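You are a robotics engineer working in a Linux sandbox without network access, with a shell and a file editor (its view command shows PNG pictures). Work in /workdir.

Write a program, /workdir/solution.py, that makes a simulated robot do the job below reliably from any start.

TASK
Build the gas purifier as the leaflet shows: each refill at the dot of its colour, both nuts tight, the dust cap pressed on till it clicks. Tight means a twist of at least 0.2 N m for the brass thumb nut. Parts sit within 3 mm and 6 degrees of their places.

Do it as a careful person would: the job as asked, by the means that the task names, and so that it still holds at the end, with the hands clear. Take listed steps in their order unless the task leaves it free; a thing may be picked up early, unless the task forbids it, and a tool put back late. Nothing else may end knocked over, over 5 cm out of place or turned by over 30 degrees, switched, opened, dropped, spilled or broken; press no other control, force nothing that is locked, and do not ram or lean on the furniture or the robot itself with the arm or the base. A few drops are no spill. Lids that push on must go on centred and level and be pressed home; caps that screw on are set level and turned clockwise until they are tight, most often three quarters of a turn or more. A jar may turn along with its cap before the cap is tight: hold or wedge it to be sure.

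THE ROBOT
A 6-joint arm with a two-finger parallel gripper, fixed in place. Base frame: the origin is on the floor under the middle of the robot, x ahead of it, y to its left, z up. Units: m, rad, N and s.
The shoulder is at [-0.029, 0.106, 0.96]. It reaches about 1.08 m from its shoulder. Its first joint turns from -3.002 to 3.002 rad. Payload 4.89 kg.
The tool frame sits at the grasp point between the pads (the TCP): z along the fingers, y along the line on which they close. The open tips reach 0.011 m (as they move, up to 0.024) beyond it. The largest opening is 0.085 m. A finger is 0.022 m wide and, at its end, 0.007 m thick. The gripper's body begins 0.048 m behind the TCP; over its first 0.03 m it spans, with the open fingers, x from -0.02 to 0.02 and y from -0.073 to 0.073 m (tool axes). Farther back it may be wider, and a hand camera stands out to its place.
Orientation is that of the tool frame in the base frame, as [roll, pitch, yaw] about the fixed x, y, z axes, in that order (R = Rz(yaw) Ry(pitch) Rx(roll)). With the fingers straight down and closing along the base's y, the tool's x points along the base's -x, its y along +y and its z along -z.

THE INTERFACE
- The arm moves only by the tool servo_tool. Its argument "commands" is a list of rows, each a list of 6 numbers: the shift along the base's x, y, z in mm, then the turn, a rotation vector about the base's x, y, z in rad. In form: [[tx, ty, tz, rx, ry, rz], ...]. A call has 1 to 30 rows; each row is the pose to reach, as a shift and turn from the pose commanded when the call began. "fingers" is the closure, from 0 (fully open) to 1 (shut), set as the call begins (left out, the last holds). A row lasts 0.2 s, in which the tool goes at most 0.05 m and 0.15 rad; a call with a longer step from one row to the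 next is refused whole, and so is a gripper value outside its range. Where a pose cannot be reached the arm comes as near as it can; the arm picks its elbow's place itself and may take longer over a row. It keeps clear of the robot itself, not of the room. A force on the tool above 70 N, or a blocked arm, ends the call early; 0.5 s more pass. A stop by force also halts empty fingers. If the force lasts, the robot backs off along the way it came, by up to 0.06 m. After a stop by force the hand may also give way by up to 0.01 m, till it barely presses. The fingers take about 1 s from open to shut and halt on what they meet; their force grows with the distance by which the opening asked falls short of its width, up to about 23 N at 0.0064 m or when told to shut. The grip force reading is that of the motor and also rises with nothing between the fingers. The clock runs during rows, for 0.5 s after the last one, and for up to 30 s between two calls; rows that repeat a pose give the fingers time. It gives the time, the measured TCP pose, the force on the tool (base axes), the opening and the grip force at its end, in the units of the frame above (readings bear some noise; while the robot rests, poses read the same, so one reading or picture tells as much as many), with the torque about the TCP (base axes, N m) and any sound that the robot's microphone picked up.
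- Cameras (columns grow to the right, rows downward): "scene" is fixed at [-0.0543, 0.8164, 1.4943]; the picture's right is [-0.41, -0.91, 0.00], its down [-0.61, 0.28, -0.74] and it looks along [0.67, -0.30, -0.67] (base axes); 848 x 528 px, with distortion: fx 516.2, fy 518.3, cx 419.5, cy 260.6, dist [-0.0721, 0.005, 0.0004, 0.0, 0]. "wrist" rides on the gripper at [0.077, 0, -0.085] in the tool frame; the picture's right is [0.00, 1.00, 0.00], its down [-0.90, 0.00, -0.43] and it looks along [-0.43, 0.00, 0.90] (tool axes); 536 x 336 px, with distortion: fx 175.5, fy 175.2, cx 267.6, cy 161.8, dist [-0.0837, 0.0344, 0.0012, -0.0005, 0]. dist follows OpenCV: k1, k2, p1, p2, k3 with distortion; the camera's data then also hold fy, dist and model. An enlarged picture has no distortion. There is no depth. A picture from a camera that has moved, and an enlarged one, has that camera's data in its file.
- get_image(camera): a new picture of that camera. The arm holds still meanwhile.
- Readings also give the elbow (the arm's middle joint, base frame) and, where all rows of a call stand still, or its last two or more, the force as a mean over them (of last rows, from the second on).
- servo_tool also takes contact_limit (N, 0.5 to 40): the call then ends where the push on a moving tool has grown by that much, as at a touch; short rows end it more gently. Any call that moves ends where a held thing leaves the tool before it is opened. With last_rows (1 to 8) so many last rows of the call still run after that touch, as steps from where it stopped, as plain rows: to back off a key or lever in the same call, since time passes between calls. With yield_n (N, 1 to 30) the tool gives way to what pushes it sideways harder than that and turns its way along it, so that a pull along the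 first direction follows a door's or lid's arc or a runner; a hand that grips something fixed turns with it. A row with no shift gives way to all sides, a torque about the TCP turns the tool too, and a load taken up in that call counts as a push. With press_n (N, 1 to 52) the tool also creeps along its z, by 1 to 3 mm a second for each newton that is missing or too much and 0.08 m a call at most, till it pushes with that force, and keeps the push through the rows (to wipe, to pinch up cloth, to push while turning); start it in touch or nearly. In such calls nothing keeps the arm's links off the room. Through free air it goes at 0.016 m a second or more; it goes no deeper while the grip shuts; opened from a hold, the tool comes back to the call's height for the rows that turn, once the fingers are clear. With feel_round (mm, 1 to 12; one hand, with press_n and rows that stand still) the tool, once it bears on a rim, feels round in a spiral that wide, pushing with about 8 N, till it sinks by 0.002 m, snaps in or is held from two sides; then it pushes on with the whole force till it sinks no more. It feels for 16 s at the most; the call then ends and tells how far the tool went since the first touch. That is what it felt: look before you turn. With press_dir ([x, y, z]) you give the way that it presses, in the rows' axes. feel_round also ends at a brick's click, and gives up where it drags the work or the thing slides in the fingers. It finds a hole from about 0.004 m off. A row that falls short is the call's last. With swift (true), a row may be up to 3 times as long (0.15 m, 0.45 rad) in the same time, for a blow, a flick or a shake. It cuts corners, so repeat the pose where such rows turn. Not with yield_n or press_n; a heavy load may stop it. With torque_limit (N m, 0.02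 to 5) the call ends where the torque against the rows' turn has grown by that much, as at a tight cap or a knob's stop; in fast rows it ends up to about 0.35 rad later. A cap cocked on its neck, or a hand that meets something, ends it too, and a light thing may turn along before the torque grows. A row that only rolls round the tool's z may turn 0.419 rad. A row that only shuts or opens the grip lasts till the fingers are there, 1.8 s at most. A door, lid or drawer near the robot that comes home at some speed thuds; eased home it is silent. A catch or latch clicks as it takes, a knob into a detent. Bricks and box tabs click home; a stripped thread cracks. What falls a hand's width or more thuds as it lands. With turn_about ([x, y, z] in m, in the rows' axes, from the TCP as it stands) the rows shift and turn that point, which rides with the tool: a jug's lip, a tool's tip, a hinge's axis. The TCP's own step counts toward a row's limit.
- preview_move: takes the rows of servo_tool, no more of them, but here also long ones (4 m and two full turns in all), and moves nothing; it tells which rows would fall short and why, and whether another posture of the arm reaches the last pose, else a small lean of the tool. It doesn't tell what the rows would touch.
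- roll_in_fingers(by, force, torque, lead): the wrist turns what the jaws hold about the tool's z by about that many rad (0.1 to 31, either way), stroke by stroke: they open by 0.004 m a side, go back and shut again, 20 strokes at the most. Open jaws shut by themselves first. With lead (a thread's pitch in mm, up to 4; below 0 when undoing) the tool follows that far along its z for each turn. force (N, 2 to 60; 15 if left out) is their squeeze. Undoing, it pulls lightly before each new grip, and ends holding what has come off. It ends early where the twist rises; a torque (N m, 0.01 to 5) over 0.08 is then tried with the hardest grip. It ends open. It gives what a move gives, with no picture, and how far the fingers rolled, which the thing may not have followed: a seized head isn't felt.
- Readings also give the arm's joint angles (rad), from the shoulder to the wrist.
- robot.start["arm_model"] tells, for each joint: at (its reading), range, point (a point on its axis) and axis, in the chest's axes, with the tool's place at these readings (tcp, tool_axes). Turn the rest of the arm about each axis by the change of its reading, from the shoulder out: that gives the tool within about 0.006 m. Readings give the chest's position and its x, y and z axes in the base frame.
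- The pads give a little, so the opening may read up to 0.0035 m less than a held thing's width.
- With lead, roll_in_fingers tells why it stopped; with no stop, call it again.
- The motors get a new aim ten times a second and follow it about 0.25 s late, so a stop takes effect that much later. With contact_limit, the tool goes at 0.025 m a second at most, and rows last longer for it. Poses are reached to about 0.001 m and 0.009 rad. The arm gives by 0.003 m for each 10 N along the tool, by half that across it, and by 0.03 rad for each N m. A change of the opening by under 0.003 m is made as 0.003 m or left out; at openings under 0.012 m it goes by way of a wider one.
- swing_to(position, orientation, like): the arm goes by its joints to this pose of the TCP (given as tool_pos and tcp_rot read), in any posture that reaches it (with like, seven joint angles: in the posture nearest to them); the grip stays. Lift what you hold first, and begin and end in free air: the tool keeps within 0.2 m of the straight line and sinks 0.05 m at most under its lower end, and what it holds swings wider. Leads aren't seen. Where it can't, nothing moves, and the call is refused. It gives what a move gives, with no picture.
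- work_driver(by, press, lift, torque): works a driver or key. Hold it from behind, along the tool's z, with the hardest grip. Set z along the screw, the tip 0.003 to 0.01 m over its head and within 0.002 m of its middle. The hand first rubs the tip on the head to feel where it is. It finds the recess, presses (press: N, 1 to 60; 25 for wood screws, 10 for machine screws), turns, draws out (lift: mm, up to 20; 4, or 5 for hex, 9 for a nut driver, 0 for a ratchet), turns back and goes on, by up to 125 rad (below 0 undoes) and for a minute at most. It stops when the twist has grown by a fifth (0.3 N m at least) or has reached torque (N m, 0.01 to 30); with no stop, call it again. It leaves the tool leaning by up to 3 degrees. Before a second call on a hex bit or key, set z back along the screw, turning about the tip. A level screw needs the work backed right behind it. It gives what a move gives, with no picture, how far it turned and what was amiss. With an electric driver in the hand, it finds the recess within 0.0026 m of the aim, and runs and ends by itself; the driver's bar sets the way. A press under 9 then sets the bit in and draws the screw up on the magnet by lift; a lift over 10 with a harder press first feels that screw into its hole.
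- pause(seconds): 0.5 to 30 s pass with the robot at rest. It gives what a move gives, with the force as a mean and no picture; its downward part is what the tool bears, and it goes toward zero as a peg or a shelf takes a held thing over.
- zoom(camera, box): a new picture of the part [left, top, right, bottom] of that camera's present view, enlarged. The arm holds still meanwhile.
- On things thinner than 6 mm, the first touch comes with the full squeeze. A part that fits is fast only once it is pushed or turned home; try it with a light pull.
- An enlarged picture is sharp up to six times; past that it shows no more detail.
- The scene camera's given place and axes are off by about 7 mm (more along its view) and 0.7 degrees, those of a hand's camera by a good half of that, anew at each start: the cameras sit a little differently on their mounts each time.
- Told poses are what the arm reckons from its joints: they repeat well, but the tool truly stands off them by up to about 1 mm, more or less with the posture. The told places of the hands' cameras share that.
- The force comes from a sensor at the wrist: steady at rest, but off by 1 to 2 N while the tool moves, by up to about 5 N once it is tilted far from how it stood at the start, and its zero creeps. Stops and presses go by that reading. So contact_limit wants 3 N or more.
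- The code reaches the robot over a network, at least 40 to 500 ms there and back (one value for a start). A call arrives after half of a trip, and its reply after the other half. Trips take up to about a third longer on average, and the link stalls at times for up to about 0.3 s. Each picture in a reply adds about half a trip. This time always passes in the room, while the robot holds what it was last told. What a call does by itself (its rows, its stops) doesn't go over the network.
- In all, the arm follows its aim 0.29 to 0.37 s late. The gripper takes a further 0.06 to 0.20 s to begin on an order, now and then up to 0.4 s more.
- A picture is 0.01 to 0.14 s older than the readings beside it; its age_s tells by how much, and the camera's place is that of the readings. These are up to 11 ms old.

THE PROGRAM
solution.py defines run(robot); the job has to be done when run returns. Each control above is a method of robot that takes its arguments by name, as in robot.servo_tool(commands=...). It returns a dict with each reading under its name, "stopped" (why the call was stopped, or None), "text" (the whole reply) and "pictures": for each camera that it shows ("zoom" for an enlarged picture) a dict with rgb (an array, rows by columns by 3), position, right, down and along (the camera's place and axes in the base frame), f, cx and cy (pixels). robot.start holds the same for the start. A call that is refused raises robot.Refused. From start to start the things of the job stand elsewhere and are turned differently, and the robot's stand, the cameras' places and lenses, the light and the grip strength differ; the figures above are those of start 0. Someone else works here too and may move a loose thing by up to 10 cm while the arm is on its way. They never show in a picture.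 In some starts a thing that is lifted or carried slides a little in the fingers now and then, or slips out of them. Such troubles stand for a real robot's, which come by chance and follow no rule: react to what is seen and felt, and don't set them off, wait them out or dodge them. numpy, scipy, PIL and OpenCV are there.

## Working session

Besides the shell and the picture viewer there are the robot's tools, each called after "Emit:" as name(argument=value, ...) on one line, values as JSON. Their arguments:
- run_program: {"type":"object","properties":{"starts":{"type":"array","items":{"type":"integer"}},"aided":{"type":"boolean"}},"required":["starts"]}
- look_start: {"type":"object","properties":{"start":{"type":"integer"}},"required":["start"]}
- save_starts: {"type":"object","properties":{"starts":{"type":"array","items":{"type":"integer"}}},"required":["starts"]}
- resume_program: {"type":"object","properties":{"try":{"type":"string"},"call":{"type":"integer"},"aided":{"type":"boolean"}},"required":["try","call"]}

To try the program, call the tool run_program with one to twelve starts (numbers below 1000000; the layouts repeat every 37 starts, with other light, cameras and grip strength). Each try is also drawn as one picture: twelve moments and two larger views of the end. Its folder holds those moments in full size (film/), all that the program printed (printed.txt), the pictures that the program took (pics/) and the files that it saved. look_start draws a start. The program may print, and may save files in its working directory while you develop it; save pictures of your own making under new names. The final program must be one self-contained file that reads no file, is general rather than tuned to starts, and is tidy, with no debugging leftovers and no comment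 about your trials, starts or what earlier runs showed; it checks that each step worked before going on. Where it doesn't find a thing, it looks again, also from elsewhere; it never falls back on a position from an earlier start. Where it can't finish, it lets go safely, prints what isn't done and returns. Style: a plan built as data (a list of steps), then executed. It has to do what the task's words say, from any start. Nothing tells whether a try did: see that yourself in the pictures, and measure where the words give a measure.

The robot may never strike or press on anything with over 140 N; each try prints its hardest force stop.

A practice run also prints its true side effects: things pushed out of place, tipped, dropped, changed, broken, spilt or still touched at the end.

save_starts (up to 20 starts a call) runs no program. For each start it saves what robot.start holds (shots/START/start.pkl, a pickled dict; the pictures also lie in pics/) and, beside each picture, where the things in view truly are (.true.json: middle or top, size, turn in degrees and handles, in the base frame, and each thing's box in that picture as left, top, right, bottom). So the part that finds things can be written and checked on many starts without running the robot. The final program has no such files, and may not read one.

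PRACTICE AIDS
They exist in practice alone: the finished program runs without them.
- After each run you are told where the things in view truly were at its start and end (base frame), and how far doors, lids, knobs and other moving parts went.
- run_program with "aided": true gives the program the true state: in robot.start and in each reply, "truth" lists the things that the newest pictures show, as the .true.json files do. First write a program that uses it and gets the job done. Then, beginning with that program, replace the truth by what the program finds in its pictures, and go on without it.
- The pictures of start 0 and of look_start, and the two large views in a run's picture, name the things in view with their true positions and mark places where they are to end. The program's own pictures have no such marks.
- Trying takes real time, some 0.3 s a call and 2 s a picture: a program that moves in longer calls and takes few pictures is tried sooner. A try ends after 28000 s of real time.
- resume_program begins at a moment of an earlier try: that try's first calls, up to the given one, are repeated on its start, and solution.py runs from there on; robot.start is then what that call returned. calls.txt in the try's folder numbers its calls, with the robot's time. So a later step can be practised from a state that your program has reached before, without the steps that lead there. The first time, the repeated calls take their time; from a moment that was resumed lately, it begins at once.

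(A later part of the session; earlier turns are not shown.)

```bash
cd /workdir && cat src/40_views.py src/45_fitting.py src/50_planning.py
```

```text
# ---------------------------------------------------------------------------------------------
# Pictures
# ---------------------------------------------------------------------------------------------

def camera_pose(picture):
    return frame(picture["position"], np.stack([picture[k] for k in ("right", "down", "along")], 1))


def pick_pixels(image, pixels):
    flat = np.ascontiguousarray(pixels.reshape(-1, 2), np.float32)
    rows = -(-len(flat) // 256)
    grid = np.resize(flat, (rows, 256, 2))
    values = cv2.remap(image, grid, None, cv2.INTER_LINEAR, borderMode=cv2.BORDER_REPLICATE)
    return values.reshape(rows * 256, -1)[:len(flat)].reshape(*pixels.shape[:-1], *image.shape[2:])


class View:
    """A picture without distortion, with the robot's pose at that time."""

    def __init__(self, camera, picture, tool, opening):
        self.camera, self.rgb, self.tool = camera, picture["rgb"], tool
        self.told, self.f = camera_pose(picture), picture["f"]
        if camera.name == "wrist":      # its place is taken from the tool's, by which the arm is steered
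            self.told[:3, 3] = tool[:3, 3] - self.told[:3, :3] @ inverse(camera.mount)[:3, 3]
        self.centre = np.array([picture["cx"], picture["cy"]])
        self.size = np.array(self.rgb.shape[1::-1])
        self.hand = hand_solids(round(opening / MM))
        self.tints = {}

    @property
    def pose(self):
        return self.told @ self.camera.pose

    @property
    def eye(self):
        return self.pose[:3, 3]

    def project(self, points):
        local = apply(inverse(self.pose), points)
        return self.centre + self.f * local[..., :2] / np.maximum(local[..., 2:], 1e-3)

    def rays(self, pixels):
        flat = (pixels - self.centre) / self.f
        return np.concatenate([flat, np.ones_like(flat[..., :1])], -1) @ self.pose[:3, :3].T

    def inside(self, pixels, border=1):
        return ((pixels >= border) & (pixels < self.size - 1 - border)).all(-1)

    def scale(self, point):
        """Pixels for each metre at that point."""
        return self.f / max(apply(inverse(self.pose), point)[2], 0.05)

    @cached_property
    def logs(self):
        return np.log(cv2.GaussianBlur(self.rgb.astype(np.float32), (0, 0), 0.8) + 12)

    @cached_property
    def colours(self):
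        """Lightness, redness and blueness, as logarithms and against the bench top."""
        red, green, blue = cv2.split(self.logs - self.camera.white.astype(np.float32))
        return green, red - green, blue - green

    def tint(self, rule):
        if rule not in self.tints:
            self.tints[rule] = rule(*self.colours).astype(np.float16)
        return self.tints[rule].astype(np.float32)

    @cached_property
    def clear(self):
        """1 where the fingers do not hide the bench."""
        mask = np.ones(self.rgb.shape[:2], np.uint8)
        for solid in self.hand[:FINGERS_AND_PALM]:
            corners = apply(self.tool, solid.corners)
            corners = corners[apply(inverse(self.pose), corners)[:, 2] > 5 * MM]
            if len(corners) > 2:
                hull = cv2.convexHull(np.clip(self.project(corners), -9999, 9999).astype(np.int32))
                cv2.fillConvexPoly(mask, hull, 0)
        return cv2.erode(mask, np.ones((9, 9), np.uint8))

    def shows(self, pixels):
        column, row = np.moveaxis(np.clip(pixels, 0, self.size - 1).astype(int), -1, 0)
        return self.inside(pixels) & (self.clear[row, column] > 0)


class Camera:
    """One of the two cameras. Its pose is how it truly sits against the place that it is told at."""

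    def __init__(self, arm, name):
        self.arm, self.name, self.lens = arm, name, arm.robot.start["pictures"][name]
        self.mount, self.size = camera_pose(self.lens), np.array(self.lens["rgb"].shape[1::-1])
        if name == "wrist":
            self.mount = inverse(arm.tool) @ self.mount
        self.pose = np.eye(4)
        self.balance(self.lens["rgb"])

    def balance(self, *pictures):
        """Takes the bright part of these pictures, which is the bench top, for white."""
        pixels = np.concatenate([rgb[::3, ::3].reshape(-1, 3) for rgb in pictures])
        self.white = np.log(np.median(pixels[pixels[:, 1] >= np.percentile(pixels[:, 1], 70)], 0) + 12.0)

    def shoot(self, points):
        """An enlarged picture that takes in the points."""
        told = self.arm.tool @ self.mount if self.name == "wrist" else self.mount
        local = apply(inverse(told @ self.pose), points)
        flat = local[:, :2] / np.maximum(local[:, 2:], 0.3 * norm(local)[:, None])
        square = np.minimum((flat ** 2).sum(1, keepdims=True), 2)
        flat *= 1 + self.lens["dist"][0] * square + self.lens["dist"][1] * square ** 2
        pixels = np.clip(flat * self.lens["f"] + [self.lens["cx"], self.lens["cy"]], 0, self.size)
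        low, high = pixels.min(0), pixels.max(0)
        return self.crop((low + high) / 2 / self.size, ((high - low) / self.size).max())

    def crop(self, middle, share):
        """An enlarged picture of that share of the field's width."""
        half = self.size * np.clip(share, 1 / 6, 0.98) / 2
        middle = np.clip(middle * self.size, half, self.size - half)
        box = np.rint(np.r_[middle - half, middle + half]).astype(int).tolist()
        return View(self, self.arm.robot.zoom(camera=self.name, box=box)["pictures"]["zoom"],
                    self.arm.tool, self.arm.opening)

    def tool_for(self, eye, side, tilt):
        """The tool's pose with the hand's camera at the eye and on that side, the fingers tilted away from it."""
        axes = axes_from(heading(side), -np.sin(tilt) * heading(side) - np.cos(tilt) * Z)
        return frame(eye - axes @ self.mount[:3, 3], axes)

# ---------------------------------------------------------------------------------------------
# Fitting a thing's edges to pictures
# ---------------------------------------------------------------------------------------------

@dataclass
class Edges:
    """Points on a thing's edges, and where a picture shows them."""
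    view: View
    thing: Thing
    points: np.ndarray
    normals: np.ndarray
    pixels: np.ndarray
    weights: np.ndarray

    def misses(self):
        shown = self.view.project(apply(self.thing.pose, self.points))
        return ((shown - self.pixels) * self.normals).sum(1)


def open_edges(view, thing, others):
    """The points and tangents of the thing's edges that nothing hides in this view."""
    eye = apply(inverse(thing.pose), view.eye)
    points, tangents = (np.concatenate(part) for part in zip(*thing.kind.edges(eye)))
    keep = view.inside(view.project(apply(thing.pose, points)), 4)
    blockers = [(thing.pose, thing.kind.solids, -0.15 * MM),
                (view.tool, view.hand[:FINGERS_AND_PALM], 1.5 * MM)]
    blockers += [(other.pose, other.kind.solids, 0.3 * MM) for other in others
                 if other is not thing and not other.kind.clear and other.near_line(thing, view.eye)]
    for pose, solids, margin in blockers:
        local, local_eye = apply(inverse(pose) @ thing.pose, points), apply(inverse(pose), view.eye)
        for solid in solids:
            keep &= ~solid.blocks(local, local_eye, margin)
    return points[keep], tangents[keep]


def find_edges(view, thing, reach, others=()):
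    """Looks across each edge of the thing, as far as the reach, for the step in the picture."""
    points, tangents = open_edges(view, thing, others)
    if len(points) < 4:
        return None
    pixels = view.project(apply(thing.pose, points))
    along = unit(view.project(apply(thing.pose, points + 0.1 * MM * tangents)) - pixels)
    normals = along[:, ::-1] * [1, -1]
    span = int(np.clip(reach * view.scale(thing.middle), 2, 40))
    steps = np.arange(-span - 2, span + 3.0)
    grid = (pixels[:, None, None] + steps[:, None, None] * normals[:, None, None]
            + np.arange(-3, 3.1, 1.5)[:, None] * along[:, None, None])
    profile = pick_pixels(view.logs, grid).mean(2) @ thing.kind.channels
    slope = norm(profile[:, 2:] - profile[:, :-2])
    inner, offsets = slope[:, 1:-1], steps[2:-2]
    peaks = (inner >= slope[:, :-2]) & (inner >= slope[:, 2:])
    best = np.argmax(peaks * np.minimum(inner, 0.25) * np.exp(-(offsets / span) ** 2), 1)
    row = np.arange(len(best))
    before, top, after = (slope[row, best + k] for k in range(3))
    offset = offsets[best] + np.clip((after - before) / (2 * (2 * top - before - after) + 1e-9), -1, 1)
    return Edges(view, thing, points, normals, pixels + offset[:, None] * normals,
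                 peaks[row, best] * ramp(top, 0.02, 0.12))


@dataclass
class Freedom:
    """How a pose may change in a fit: the spread of three shifts and of three turns about a point."""
    owner: object
    spread: tuple
    about: np.ndarray
    shift_axes: np.ndarray = field(default_factory=lambda: np.eye(3))
    turn_axes: np.ndarray = field(default_factory=lambda: np.eye(3))

    def __post_init__(self):
        self.first, self.free = self.owner.pose, np.flatnonzero(self.spread)

    def set(self, values):
        change = np.zeros(6)
        change[self.free] = values * np.take(self.spread, self.free)
        self.owner.pose = shifted(turned(self.first, turn(self.turn_axes @ change[3:]), self.about),
                                  self.shift_axes @ change[:3])


def solve(misses, freedoms, values, weigh, rounds=3):
    """Weighted least squares over the freedoms; their spreads hold what the data leave open."""
    cuts = np.cumsum([len(freedom.free) for freedom in freedoms])[:-1]

    def at(trial):
        for freedom, part in zip(freedoms, np.split(trial, cuts)):
            freedom.set(part)
        return misses()

    for _ in range(rounds):
        miss = at(values)
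        slopes = np.stack([(at(values + step) - miss) / 1e-3 for step in 1e-3 * np.eye(len(values))], 1)
        weighted = slopes.T * weigh(miss)
        values = values - np.linalg.solve(weighted @ slopes + np.eye(len(values)), weighted @ miss + values)
    at(values)
    return values


def fit(views, things, freedoms, reach, others=()):
    """Lays the things' edges on the pictures; returns the share of them that the pictures bear out."""
    values = np.zeros(sum(len(freedom.free) for freedom in freedoms))
    share = 0.0
    for span in (reach, reach, max(reach / 2, 0.8 * MM), max(reach / 4, 0.7 * MM), 0.6 * MM):
        found = [find_edges(view, thing, span, others) for view in views for thing in things]
        found = [edges for edges in found if edges]
        if not found:
            return 0.0
        weights = np.concatenate([edges.weights for edges in found])
        scales = np.concatenate([np.full(len(e.weights), e.view.scale(e.thing.middle)) for e in found])
        loose = np.maximum(0.4 * span * scales, 0.7)

        def misses():
            return np.concatenate([edges.misses() for edges in found])

        values = solve(misses, freedoms, values,
                       lambda miss: 0.3 * weights / (1 + (miss / loose) ** 2) ** 2 / loose ** 2)
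        share = float(np.mean(weights * (np.abs(misses()) < np.maximum(0.35 * MM * scales, 1.0))))
    return share



# ---------------------------------------------------------------------------------------------
# Choosing grips and ways
# ---------------------------------------------------------------------------------------------

FIELD_CORNER, FIELD_CELL = np.array([-87, -105, -222]) * MM, 3 * MM
PLAY = 5 * MM               # between each open finger and the part
AMPLE = 16 * MM             # more room than this is no better
CARRY_HEIGHT = 0.19         # above the bench top


@lru_cache(None)
def hand_field(opening_mm):
    points = FIELD_CORNER + FIELD_CELL * np.moveaxis(np.indices((74, 71, 94)), 0, -1)
    return np.min([solid.distance(points) for solid in hand_solids(opening_mm)], 0).astype(np.float32)


def hand_distance(opening, points):
    """The distance of points in the tool frame from the hand; exact up to 0.03 m."""
    cells = (points.reshape(-1, 3) - FIELD_CORNER) / FIELD_CELL
    field_ = hand_field(2 * round(opening / MM / 2))
    return ndimage.map_coordinates(field_, cells.T, order=1, mode="nearest").reshape(points.shape[:-1])


def open_width(kind):
    return (kind.hold.width + kind.hold.give) * MM + 2 * PLAY


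def top_grip(kind, tilt=0, higher=0, along=0):
    """The tool's pose in the part's frame, coming from its top; in degrees and mm."""
    hold = kind.hold
    axes = turn(tilt * DEG * Y) @ axes_from(X, -Z)
    pinch = np.array([along, 0, hold.pinch + higher]) * MM
    return frame(pinch - (fingertip(hold.width * MM) - hold.bite * MM) * axes[:, 2], axes)


def side_grip(kind, tilt, pinch, bite):
    """The tool's pose in the part's frame, with the pads' leading corners past its axis by the bite."""
    axes = turn(tilt * DEG * Y) @ axes_from(X, -Z)
    inward = np.sign(axes[0, 2]) * X
    corner = np.array([11 * MM * np.sign(np.round(axes[:, 0] @ inward, 3)), 0, fingertip(kind.hold.width * MM)])
    return frame(pinch * Z + bite * inward - axes @ corner, axes)


def top_grips(kind):
    """Grips from the part's top, each with its cost."""
    if not kind.round:
        return [(top_grip(kind, 0, higher, along), higher + abs(along) / 8)
                for higher in (0, 2.5, 4.5, 6.5) for along in (0, 15, -15, 30, -30)]
    return [(top_grip(kind, tilt, higher * kind.hold.bite), (tilt / 12) ** 2 + 7 * higher)
            for tilt in range(-kind.hold.tilt, kind.hold.tilt + 1, 5) for higher in (0, 0.6)]


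def side_grips(kind, tilts):
    """Grips across the part's side, each with its cost; the first tilt is the best."""
    deepest, length = min(kind.hold.width / 2 - 2.5, 12) * MM, (kind.body[2] - kind.body[1]) * MM
    return [(side_grip(kind, side * tilt, kind.centre[2] + along * length, share * deepest),
             abs(tilt - tilts[0]) / 15 + 4 * abs(along) + 4 * (1 - share))
            for tilt in tilts for side in (-1, 1) for along in (0, 0.2, -0.2) for share in (1, 0.55)]


def spins(kind, pose):
    """The poses that look the same as this one."""
    ends = [pose]
    if kind.either_end:
        ends.append(pose @ frame(kind.height * Z, turn(np.pi * X)))
    if not kind.round:
        return [end @ frame(axes=turn(angle * Z)) for end in ends for angle in (0, np.pi)]
    steep = abs(pose[2, 2]) > 0.85
    first = 0 if steep else bearing(pose[2, :3])
    angles = range(0, 360, 10) if steep else [side + roll for side in (0, 180) for roll in (0, 12, -12, 24, -24)]
    return [end @ frame(axes=turn((first + angle * DEG) * Z)) for end in ends for angle in angles]


def takes(part):
    """The poses from which grips on the part are reckoned. A leaning ring counts as flat, and is taken where it is level."""
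    if part.kind is not RING:
        return spins(part.kind, part.pose)
    flat = frame(np.r_[part.middle[:2], part.corners[:, 2].min()])
    return [pose for pose in spins(RING, flat) if abs(pose[:3, 1] @ part.pose[:3, 2]) < 0.13]


@dataclass
class Carry:
    """One grip on a part, from where it is taken to where it is let go."""
    taken: np.ndarray
    grip: np.ndarray
    left: np.ndarray


class Bench:
    """What stands on the bench, and which poses and ways that leaves free."""

    def __init__(self, linkage, top):
        self.linkage, self.top = linkage, top
        self.things = []
        self.clutter = self.boards = self.holders = self.bare = np.zeros((0, 3))

    def add(self, thing):
        """Takes the thing in, and with it the points that were seen on it."""
        def apart(points, gap):
            return points[thing.kind.distance(apply(inverse(thing.pose), points)) > gap]

        self.things.append(thing)
        self.clutter, self.boards = apart(self.clutter, 13 * MM), apart(self.boards, 0)

    def forget(self, thing):
        self.things = [other for other in self.things if other is not thing]

    def obstacles(self, but=None):
        skins = [apply(thing.pose, thing.kind.skin) for thing in self.things if thing is not but]
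        return KDTree(np.concatenate([self.clutter, self.boards, self.holders, *skins]))

    def loose(self, kind):
        return [thing for thing in self.things if thing.kind is kind and not thing.built_in]

    def put_first(self, part):
        self.things.sort(key=lambda thing: thing is not part)

    def put_last(self, part):
        self.things.sort(key=lambda thing: thing is part)

    def free_places(self, part, tilt=0):
        """Poses of the part, tilted so far, on a few roomy bare spots within easy reach and away from the edge."""
        kind, obstacles, spots, found = part.kind, self.obstacles(part), self.bare, []
        sides = ConvexHull(spots[:, :2]).equations

        def inland(points):
            return -(points[:, :2] @ sides[:, :2].T + sides[:, 2]).max(1)

        gaps = KDTree(obstacles.data[obstacles.data[:, 2] > self.top + 1.5 * BOARD, :2]).query(spots[:, :2])[0]
        costs = (np.maximum(0.1 - gaps, 0) + 0.08 * norm(spots - part.middle) + np.maximum(0.06 - inland(spots), 0) / 2
                 + np.maximum(np.abs(norm((spots - self.linkage.root)[:, :2]) - 0.65) - 0.15, 0))
        for spot in spots[np.argsort(costs)]:
            if len(found) < 5 and all(norm(spot - other) > 0.07 for other in found):
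                found.append(spot)
        yaws = range(-60, 61, 20) if tilt else range(0, 360, 20)        # a lying part's top points to the robot
        rows = np.array([(*spot[:2], 0, bearing(self.linkage.root - spot) + yaw * DEG, tilt * DEG)
                         for spot in found for yaw in yaws])
        poses = [frame(centre - axes @ kind.centre, axes) for centre, axes in zip(*resting_poses(kind, rows, self.top))]
        poses = [pose for pose in poses if inland(apply(pose, kind.corners)).min() > -30 * MM
                 and obstacles.query(apply(pose, kind.skin), distance_upper_bound=6 * MM)[0].min() == np.inf]
        return [same for pose in poses for same in spins(kind, pose)] if tilt else poses

    def way_round(self, part):
        """A carry that stands the part upright on a bare spot or, failing that, lays it down there."""
        kind = part.kind
        if not kind.round:
            return self.best_carry(part, top_grips(kind), self.free_places(part))
        return (self.best_carry(part, top_grips(kind) + side_grips(kind, (45, 35, 55, 25, 62)), self.free_places(part))
                or self.best_carry(part, side_grips(kind, (90, 75, 105, 60, 120, 45, 135)), self.free_places(part, 90)))

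    def room(self, tool, opening, obstacles, beneath=0.3 * MM):
        """The room that hand and arm have in this pose; what lies farther beneath the hand is no matter."""
        hand, posture = apply(tool, hand_corners(round(opening / MM))), self.linkage.solve(tool)
        low, high = hand.min(0) - [AMPLE, AMPLE, beneath], hand.max(0) + AMPLE
        if low[2] < self.top or not posture:
            return -1.0
        near = obstacles.data[obstacles.data[:, 2] > low[2]]
        near = near[((near > low) & (near < high)).all(1)]
        arm = obstacles.query(posture[2], distance_upper_bound=LINK_RADIUS + AMPLE)[0]
        return min(hand_distance(opening, apply(inverse(tool), near)).min(initial=AMPLE),
                   np.minimum(arm, posture[2][:, 2] - self.top).min() - LINK_RADIUS)

    def strain(self, tool, opening, obstacles, rise, limit=np.inf):
        """How cramped it is to come to this pose and to leave it, along the fingers and upward."""
        ups = np.linspace(0, rise, int(rise / (22 * MM)) + 2)[:0:-1]
        way = [tool @ frame(-back * MM * Z) for back in (0, 15, 33, 52)]
        way += [shifted(start, up * Z) for start in [tool] + way[-1:] * int(tool[2, 2] > -0.99) for up in ups]
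        worst = 0
        for pose in way:
            room = self.room(pose, opening, obstacles)
            worst = max(worst, 10 * (1 - room / AMPLE) ** 2)
            if room < 1.5 * MM or worst >= limit:
                return np.inf
        return worst

    def easiest(self, part, poses, grip, obstacles, limit=np.inf, liking=lambda tool: 0):
        """Of these poses of the part in that grip, the least awkward and its cost, if that is under the limit."""
        options = [(0.1 * posture[1] ** 2 + 30 * tool[2, 1] ** 2 + liking(tool), pose) for pose in poses
                   if (tool := pose @ grip)[2, 2] < -0.45 and (posture := self.linkage.solve(tool))
                   and abs(posture[1]) < self.linkage.roll_limit - 0.2]
        best = None, np.inf
        for cost, pose in sorted(options, key=lambda pair: pair[0]):
            if cost < limit:
                rise = self.top + CARRY_HEIGHT - apply(pose, part.kind.corners)[:, 2].min()
                cost += self.strain(pose @ grip, open_width(part.kind), obstacles, rise, limit - cost)
            if cost < limit:
                best, limit = (pose, cost), cost
        return best

    def best_carry(self, part, grips, places, liking=lambda tool: 0):
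        """The least awkward of the grips with which the part can be taken and left at one of the places."""
        obstacles, best, limit = self.obstacles(part), None, np.inf
        for grip, cost in sorted(grips, key=lambda pair: pair[1]):
            if cost >= limit:
                break
            if hand_distance(open_width(part.kind), apply(inverse(grip), part.kind.skin)).min() < 2 * MM:
                continue
            taken, taking = self.easiest(part, takes(part), grip, obstacles, limit - cost)
            if taken is not None:
                left, leaving = self.easiest(part, places, grip, obstacles, limit - cost - taking, liking)
                if left is not None:
                    best, limit = Carry(taken, grip, left), cost + taking + leaving
                    best.cost = limit
        return best

    def route(self, start, end, opening, load=None, grip=None):
        """Waypoints up, across and down, as low as leaves room; the load rides in the grip."""
        obstacles = self.obstacles(load)

        def lifted(tool, height):
            points = apply(tool, hand_corners(round(opening / MM)))
            if load:
                points = np.concatenate([points, apply(tool @ inverse(grip), load.kind.corners)])
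            return shifted(tool, max(self.top + height - points[:, 2].min(), 0) * Z)

        def room(tool):
            gaps = load.kind.distance(apply(grip @ inverse(tool), obstacles.data)) if load else [1]
            return min(self.room(tool, opening, obstacles, 10 * MM), np.min(gaps))

        tight = [(0, None)]
        for height in CARRY_HEIGHT + np.array([0, 0.04, 0.08, 0.13, -0.04]):
            a, b = lifted(start, height), lifted(end, height)
            middle = self.linkage.blend(a, b)[0](0.5)
            outward = unit((middle[:3, 3] - self.linkage.root) * [1, 1, 0])
            for way in [a, b], *([a, shifted(middle, by * outward), b] for by in (-0.08, -0.18, 0.12)):
                tight.append((min(map(room, self.linkage.rows(way, 25 * MM, 0.2))), way))
                if tight[-1][0] > 10 * MM:
                    return way + [end]
        way = max(tight, key=lambda pair: pair[0])[1]
        if way is None:
            raise Trouble("there is no free way for the arm")
        return way + [end]
```

```bash
cd /workdir && cat src/55_depth.py src/60_finding.py src/62_search.py
```

```text
# ---------------------------------------------------------------------------------------------
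# The lie of the bench: what stands about, and where it is bare
# ---------------------------------------------------------------------------------------------

STEREO_RANGE = 176          # pixels
BOARD = 8 * MM              # the thickness of the dark boards


class Chart:
    """A level grid of cells, about the origin of a frame on the bench top."""

    def __init__(self, pose, half, cell=2.5 * MM):
        self.size = (2 * np.array(half) / cell).astype(int)
        self.cell, self.pose = cell, pose @ frame([-half[0], -half[1], 0])

    def point(self, row, column, height=0.0):
        return apply(self.pose, np.stack([column * self.cell, row * self.cell, height + 0 * row], -1))

    def layers(self, views, image_of, height):
        """Each view's image as it falls on the grid at that height, and where it does."""
        found = []
        for view in views:
            origin, across, down = apply(inverse(view.pose), self.point(*np.array([(0, 0, 1), (0, 1, 0)]), height))
            lens = np.array([[view.f, 0, view.centre[0]], [0, view.f, view.centre[1]], [0, 0, 1]])
            warp = lens @ np.stack([across - origin, down - origin, origin], 1)
            found.append([cv2.warpPerspective(image, warp, tuple(self.size), flags=cv2.WARP_INVERSE_MAP | 1)
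                          for image in (image_of(view), view.clear.astype(np.float32))])
        return np.array(found).swapaxes(0, 1)

    def agreed(self, views, image_of, height):
        """What the views agree on at that height: their mean, less half their scatter."""
        values, shown = self.layers(views, image_of, height)
        count = shown.sum(0)
        mean = (values * shown).sum(0) / np.maximum(count, 1)
        scatter = np.sqrt(((values - mean) ** 2 * shown).sum(0) / np.maximum(count, 1))
        return (mean - 0.5 * scatter) * (count > min(len(views), 2) - 0.1)


def fine_detail(view):
    bright = np.exp(view.colours[0])
    return bright - cv2.GaussianBlur(bright, (0, 0), 4)


def stereo(left, right):
    """Points on the patterned surfaces that two views from side by side agree on."""
    baseline = right.eye - left.eye
    axes = axes_from(baseline, unit(cross(baseline, left.pose[:3, 1])))
    column, row = np.meshgrid(np.arange(left.size[0] + STEREO_RANGE), np.arange(left.size[1]))
    flat = (np.stack([column - STEREO_RANGE, row], -1) - left.centre) / left.f
    rays = np.concatenate([flat, np.ones_like(flat[..., :1])], -1) @ axes.T
    details, shown = [], []
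    for view in left, right:
        pixels = view.project(view.eye + rays)
        shown.append(view.shows(pixels))
        details.append(pick_pixels(fine_detail(view), pixels) * shown[-1])
    matcher = cv2.StereoSGBM_create(16, STEREO_RANGE - 16, 7, 400, 3200, 1, 63, 15, 60, 1)
    shift = matcher.compute(*(np.clip(128 + 500 * detail, 0, 255).astype(np.uint8) for detail in details)) / 16
    patterned = cv2.blur(np.abs(cv2.Sobel(details[0], -1, 1, 0)), (7, 7)) > 0.05
    good = (shift > 16) & patterned & shown[0] & shown[1][row, np.maximum(column - shift, 0).astype(int)]
    return left.eye + rays[good] * (left.f * norm(baseline) / shift[good])[:, None]


def find_clutter(views, zone):
    """Points on all that stands up from the bench, where two pairs in a row of views agree."""
    cell, corner, shape = 6 * MM, np.array([-0.72, -0.3, 16 * MM]), (240, 130, 46)
    filled, backed = np.zeros(shape, bool), np.zeros(shape, np.uint8)
    for left, right in zip(views, views[1:]):
        cells = np.floor((apply(inverse(zone), stereo(left, right)) - corner) / cell).astype(int)
        counts = np.zeros(shape, np.uint16)
        np.add.at(counts, tuple(cells[((cells >= 0) & (cells < shape)).all(1)].T), 1)
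        filled |= counts > 2
        backed += ndimage.binary_dilation(counts > 2)
    labels = ndimage.label(filled & (backed > 1), np.ones((3, 3, 3)))[0]
    solid = (labels > 0) & (np.bincount(labels.ravel())[labels] >= 8)
    return apply(zone, corner + (np.argwhere(solid) + 0.5) * cell)


def find_boards(views, chart):
    """Points on the tops of the dark boards."""
    dark = chart.agreed(views, lambda view: ramp(view.colours[0], -0.45, -0.6), BOARD) > 0.6
    rows, columns = np.nonzero(ndimage.binary_opening(dark, iterations=3)[::2, ::2])
    return chart.point(2 * rows, 2 * columns, BOARD - 1 * MM)


def find_bare(views, chart):
    """Points on the bench top around which the views show nothing but its speckle."""
    details, shown = chart.layers(views, fine_detail, 0)
    lights = chart.layers(views, lambda view: view.colours[0], 0)[0]
    bare = np.zeros(details.shape[1:], bool)
    for k in range(len(views) - 1):
        a, b = details[k:k + 2]
        ab, aa, bb = (cv2.GaussianBlur(product, (0, 0), 3) for product in (a * b, a * a, b * b))
        bare |= ((ab > 0.25 * (aa + bb)) & (aa < 0.05 ** 2) & (shown[k:k + 2].min(0) > 0.9)
                 & (lights[k:k + 2].min(0) > -0.45))
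    width = ndimage.distance_transform_edt(np.pad(ndimage.binary_closing(bare, iterations=3), 1))[1:-1, 1:-1]
    rows, columns = np.nonzero(width[::4, ::4] * chart.cell > 35 * MM)
    return chart.point(4 * rows, 4 * columns)


# ---------------------------------------------------------------------------------------------
# Finding things in pictures
# ---------------------------------------------------------------------------------------------

def blobs(view, rule):
    """The middles of the patches of a tint."""
    _, _, sizes, middles = cv2.connectedComponentsWithStats((view.tint(rule) > 0.4).astype(np.uint8))
    return middles[1:][sizes[1:, cv2.CC_STAT_AREA] >= 10]


def dots_shown(view, pose):
    """How plainly the view shows each of the base's three dots, from 0 to 1."""
    rings = np.stack([circle(np.zeros(3), radius * MM, 12)[0] for radius in (3.5, 10.5)])
    pixels = view.project(apply(pose, DOTS[:, None, None] + rings))
    images = view.tint(BLUE), view.tint(GREEN), -view.colours[0] / 0.7
    steps = [np.subtract(*np.median(pick_pixels(image, dot), 1)) for image, dot in zip(images, pixels)]
    return np.clip(steps, 0, 1) * view.shows(pixels[:, 0]).all(1)


def sight_base(view):
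    """The base's pose by its row of dots, whose spacing tells how far off they are; None if not in view."""
    best, found = 0.4, None
    for blue in view.rays(blobs(view, BLUE)):
        for green in view.rays(blobs(view, GREEN)):
            if max(blue[2], green[2]) > -0.2:
                continue
            step = green / -green[2] - blue / -blue[2]
            drop = norm(DOTS[1] - DOTS[0]) / (norm(step) + 1e-9)
            pose = frame(view.eye + drop * green / -green[2] - DOTS[1], axes_from(step, Z))
            if 0.6 < pose[2, 3] < 0.9 and dots_shown(view, pose).min() > best:
                best, found = dots_shown(view, pose).min(), pose
    return found


def outline(kind, centres, axes, eye):
    """Points a little inside and a little outside the tinted body's outline, for many poses at once."""
    radius, half = kind.body[0] * MM, (kind.body[2] - kind.body[1]) / 2 * MM
    sight = unit(centres - eye)
    side = unit(cross(axes, sight) + 1e-6)
    along = cross(sight, side)
    angle = np.linspace(0, 2 * np.pi, 14, False) + np.pi / 14
    rungs = np.linspace(-0.8, 0.8, int(half / (9 * MM)))
    cos = np.r_[np.cos(angle), 0 * rungs, 0 * rungs][:, None]
    sin = np.r_[np.sin(angle), np.ones_like(rungs), -np.ones_like(rungs)][:, None]
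    ends = np.r_[np.sign(np.cos(angle)), rungs, rungs][:, None]
    squash = np.abs((axes * sight).sum(1))[:, None, None] * kind.round
    spine = centres[:, None] + half * ends * axes[:, None]
    border = spine + radius * (squash * cos * along[:, None] + sin * side[:, None])
    outward = unit(cos * along[:, None] + squash * sin * side[:, None] + (cos == 0) * sin * side[:, None])
    inside = [border - 2.5 * MM * outward]
    if kind is not RING:
        inside.append(0.5 * inside[0] + 0.5 * (0.3 * centres[:, None] + 0.7 * spine))
    return np.concatenate(inside, 1), border + 3 * MM * outward - kind.skirt * MM * (ends == -1) * axes[:, None]


def contrast(kind, views, centres, axes):
    """By how much the tint inside the outline exceeds that around it, as a mean over the views."""
    total, count = np.zeros(len(centres)), np.zeros(len(centres))
    for view in views:
        means, weight = [], 1
        for points in outline(kind, centres, axes, view.eye):
            pixels = view.project(points)
            shown = view.shows(pixels)
            means.append((pick_pixels(view.tint(kind.tint), pixels) * shown).sum(1) / (shown.sum(1) + 1e-6))
            weight = weight * ramp(shown.mean(1), 0.3, 0.9)
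        total, count = total + weight * (means[0] - means[1]), count + weight
    return total / np.maximum(count, min(len(views), 2) * 0.6)


def resting_poses(kind, values, top):
    """Centres and axes for rows of (x, y, height of the lowest point, heading, tilt)."""
    axes = Rotation.from_euler("yz", values[:, [4, 3]]).as_matrix()
    sunk = (axes[:, 2] @ (kind.corners - kind.centre).T).min(1)
    return np.c_[values[:, :2], top + values[:, 2] - sunk], axes


def climb(kind, views, start, spread, top, highest):
    """Hill climbing on the contrast, by random tries that gather where the best ones lay."""
    chance, mean, shape = np.random.default_rng(0), np.array(start, float), np.diag(spread)
    for _ in range(3 * np.count_nonzero(spread) - 3):
        tries = mean + chance.normal(size=(70, len(shape))) @ shape
        tries[:, 2] = np.clip(tries[:, 2], 0, highest)
        centres, axes = resting_poses(kind, tries, top)
        scores = contrast(kind, views, centres, axes @ kind.axis)
        best = np.argsort(-scores)[:10]
        shape = np.r_[0.55 * shape, 0.27 * (tries[best] - mean)]
        mean = tries[best].mean(0)
    centres, axes = resting_poses(kind, mean[None], top)
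    return scores[best].mean(), frame(centres[0] - axes[0] @ kind.centre, axes[0])


def guesses(kind, views, seed, top, highest, standing):
    """Poses near the seed that explain the tint: (contrast, pose, whether it rests flat)."""
    reach = 0.2 * min(kind.extent, 60 * MM) + 2 * MM

    def search(tilt, leeway, ceiling, headings):
        starts = np.array([(*(seed + along * MM * heading(yaw * DEG))[:2], ceiling / 2, yaw * DEG, tilt * DEG)
                           for yaw in headings for along in ([0] if kind.round else range(-100, 101, 10))])
        centres, axes = resting_poses(kind, starts, top)
        start = starts[np.argmax(contrast(kind, views, centres, axes @ kind.axis))]
        swivel = 0 if len(headings) == 1 else 0.2 if kind.round else 0.06
        spread = (reach, reach, ceiling / 3, swivel, leeway)
        return *climb(kind, views, start, spread, top, ceiling), not leeway

    around, low = range(0, 360, 15), highest - 6 * MM
    if not kind.round:
        return [search(0, 0.02, highest, range(0, 180, 5))] if standing else []
    if standing:
        return [search(0, 0, highest, [0])]
    found = [search(90, 0, low, around), search(60 if kind.height > 0.05 else 25, 0.3, low, around)]
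    for score, pose, flat in found[:]:
        over = turned(pose, turn(np.pi * pose[:3, 1]), apply(pose, kind.centre))
        if not kind.either_end and apply(over, kind.corners)[:, 2].min() > top - 4 * MM:
            found.append((score, over, flat))
    return found


def seeds(kind, views, chart, highest):
    """Points where the views agree on a patch of the kind's tint, the plainest first."""
    radius = kind.body[0] * MM
    heights = np.arange(min(radius, kind.centre[2]), kind.centre[2] + highest, 12 * MM)
    maps = []
    for height in heights:
        agreed = chart.agreed(views, lambda view: view.tint(kind.tint), height)
        width = (radius if kind.round else 3 * radius) / chart.cell
        maps.append(cv2.GaussianBlur(agreed, (0, 0), 0.7 * width) - cv2.GaussianBlur(agreed, (0, 0), 1.6 * width))
    best, level = np.max(maps, 0), np.argmax(maps, 0)
    rows, columns = np.nonzero((best == ndimage.maximum_filter(best, int(2 * width) + 1)) & (best > 0.03))
    order = np.argsort(-best[rows, columns])
    return chart.point(rows, columns, heights[level[rows, columns]])[order]


def sharpen(thing, views, others, flat, shift=3 * MM, lift=3 * MM, tilt=0.08):
    """Fits a thing's edges; returns the share of them that is borne out. Flat things keep their tilt."""
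    if not thing.kind.round:
        turns, axes = (tilt / 4, tilt / 4, 0.04), thing.pose[:3, :3]
    elif flat:
        turns, axes = (0, 0, tilt * (abs(thing.pose[2, 2]) < 0.5)), np.eye(3)
    else:
        turns, axes = (tilt, tilt, 0), thing.pose[:3, :3]
    freedom = Freedom(thing, (shift, shift, lift, *turns), thing.middle, turn_axes=axes)
    return fit(views, [thing], [freedom], 2.5 * MM, others)


def overlap(a, b):
    return a.kind.distance(apply(inverse(a.pose) @ b.pose, 0.7 * b.kind.skin + 0.3 * b.kind.middle)).min() < 0


def rate(thing, views):
    kind = thing.kind
    return contrast(kind, views, apply(thing.pose, kind.centre)[None], (thing.pose[:3, :3] @ kind.axis)[None])[0]


def identify(kind, views, seed, known, top, highest):
    """The likeliest thing of the kind near the seed, and how sure it is: contrast and edges, up to 1 each."""
    best, least = (0.0, None), 0.25
    for standing in True, False:
        options = guesses(kind, views, seed, top, highest, standing) if best[0] < 1.6 else []
        least = max([least, *(option[0] - 0.2 for option in options)])
        for score, pose, flat in options:
            if score >= least:
                thing = Thing(kind, pose)
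                share = [sharpen(thing, views, known, flat) for _ in range(1 if flat else 3)][-1]
                sunk = max(top - thing.corners[:, 2].min() - 2 * MM, 0)
                sureness = rate(thing, views) + share - 0.15 * (kind.round and not flat) - 30 * sunk
                thing.note = (round(score, 2), round(share, 2), flat)
                best = max(best, (sureness, thing), key=lambda pair: pair[0])
    return best


def find_parts(kind, count, views, chart, known, highest=18 * MM):
    """Things of the kind that are none of the known ones, the surest first, with how sure they are."""
    found = []
    fresh = [seed for seed in seeds(kind, views, chart, highest)
             if all(thing.kind.distance(apply(inverse(thing.pose), seed)) > 4 * MM for thing in known)]
    for seed in fresh[:count + 4]:
        near = [view for view in views if view.shows(view.project(seed))]
        sureness, thing = identify(kind, near, seed, known, chart.pose[2, 3], highest)
        if sureness > 0.7 and not any(overlap(other, thing) for other in known):
            rivals = [pair for pair in found if overlap(pair[1], thing)]
            if all(sureness > pair[0] for pair in rivals):
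                found = [pair for pair in found if pair not in rivals] + [(sureness, thing)]
        if sum(pair[0] > 1.3 for pair in found) >= count:
            break
    return sorted(found, key=lambda pair: -pair[0])
```

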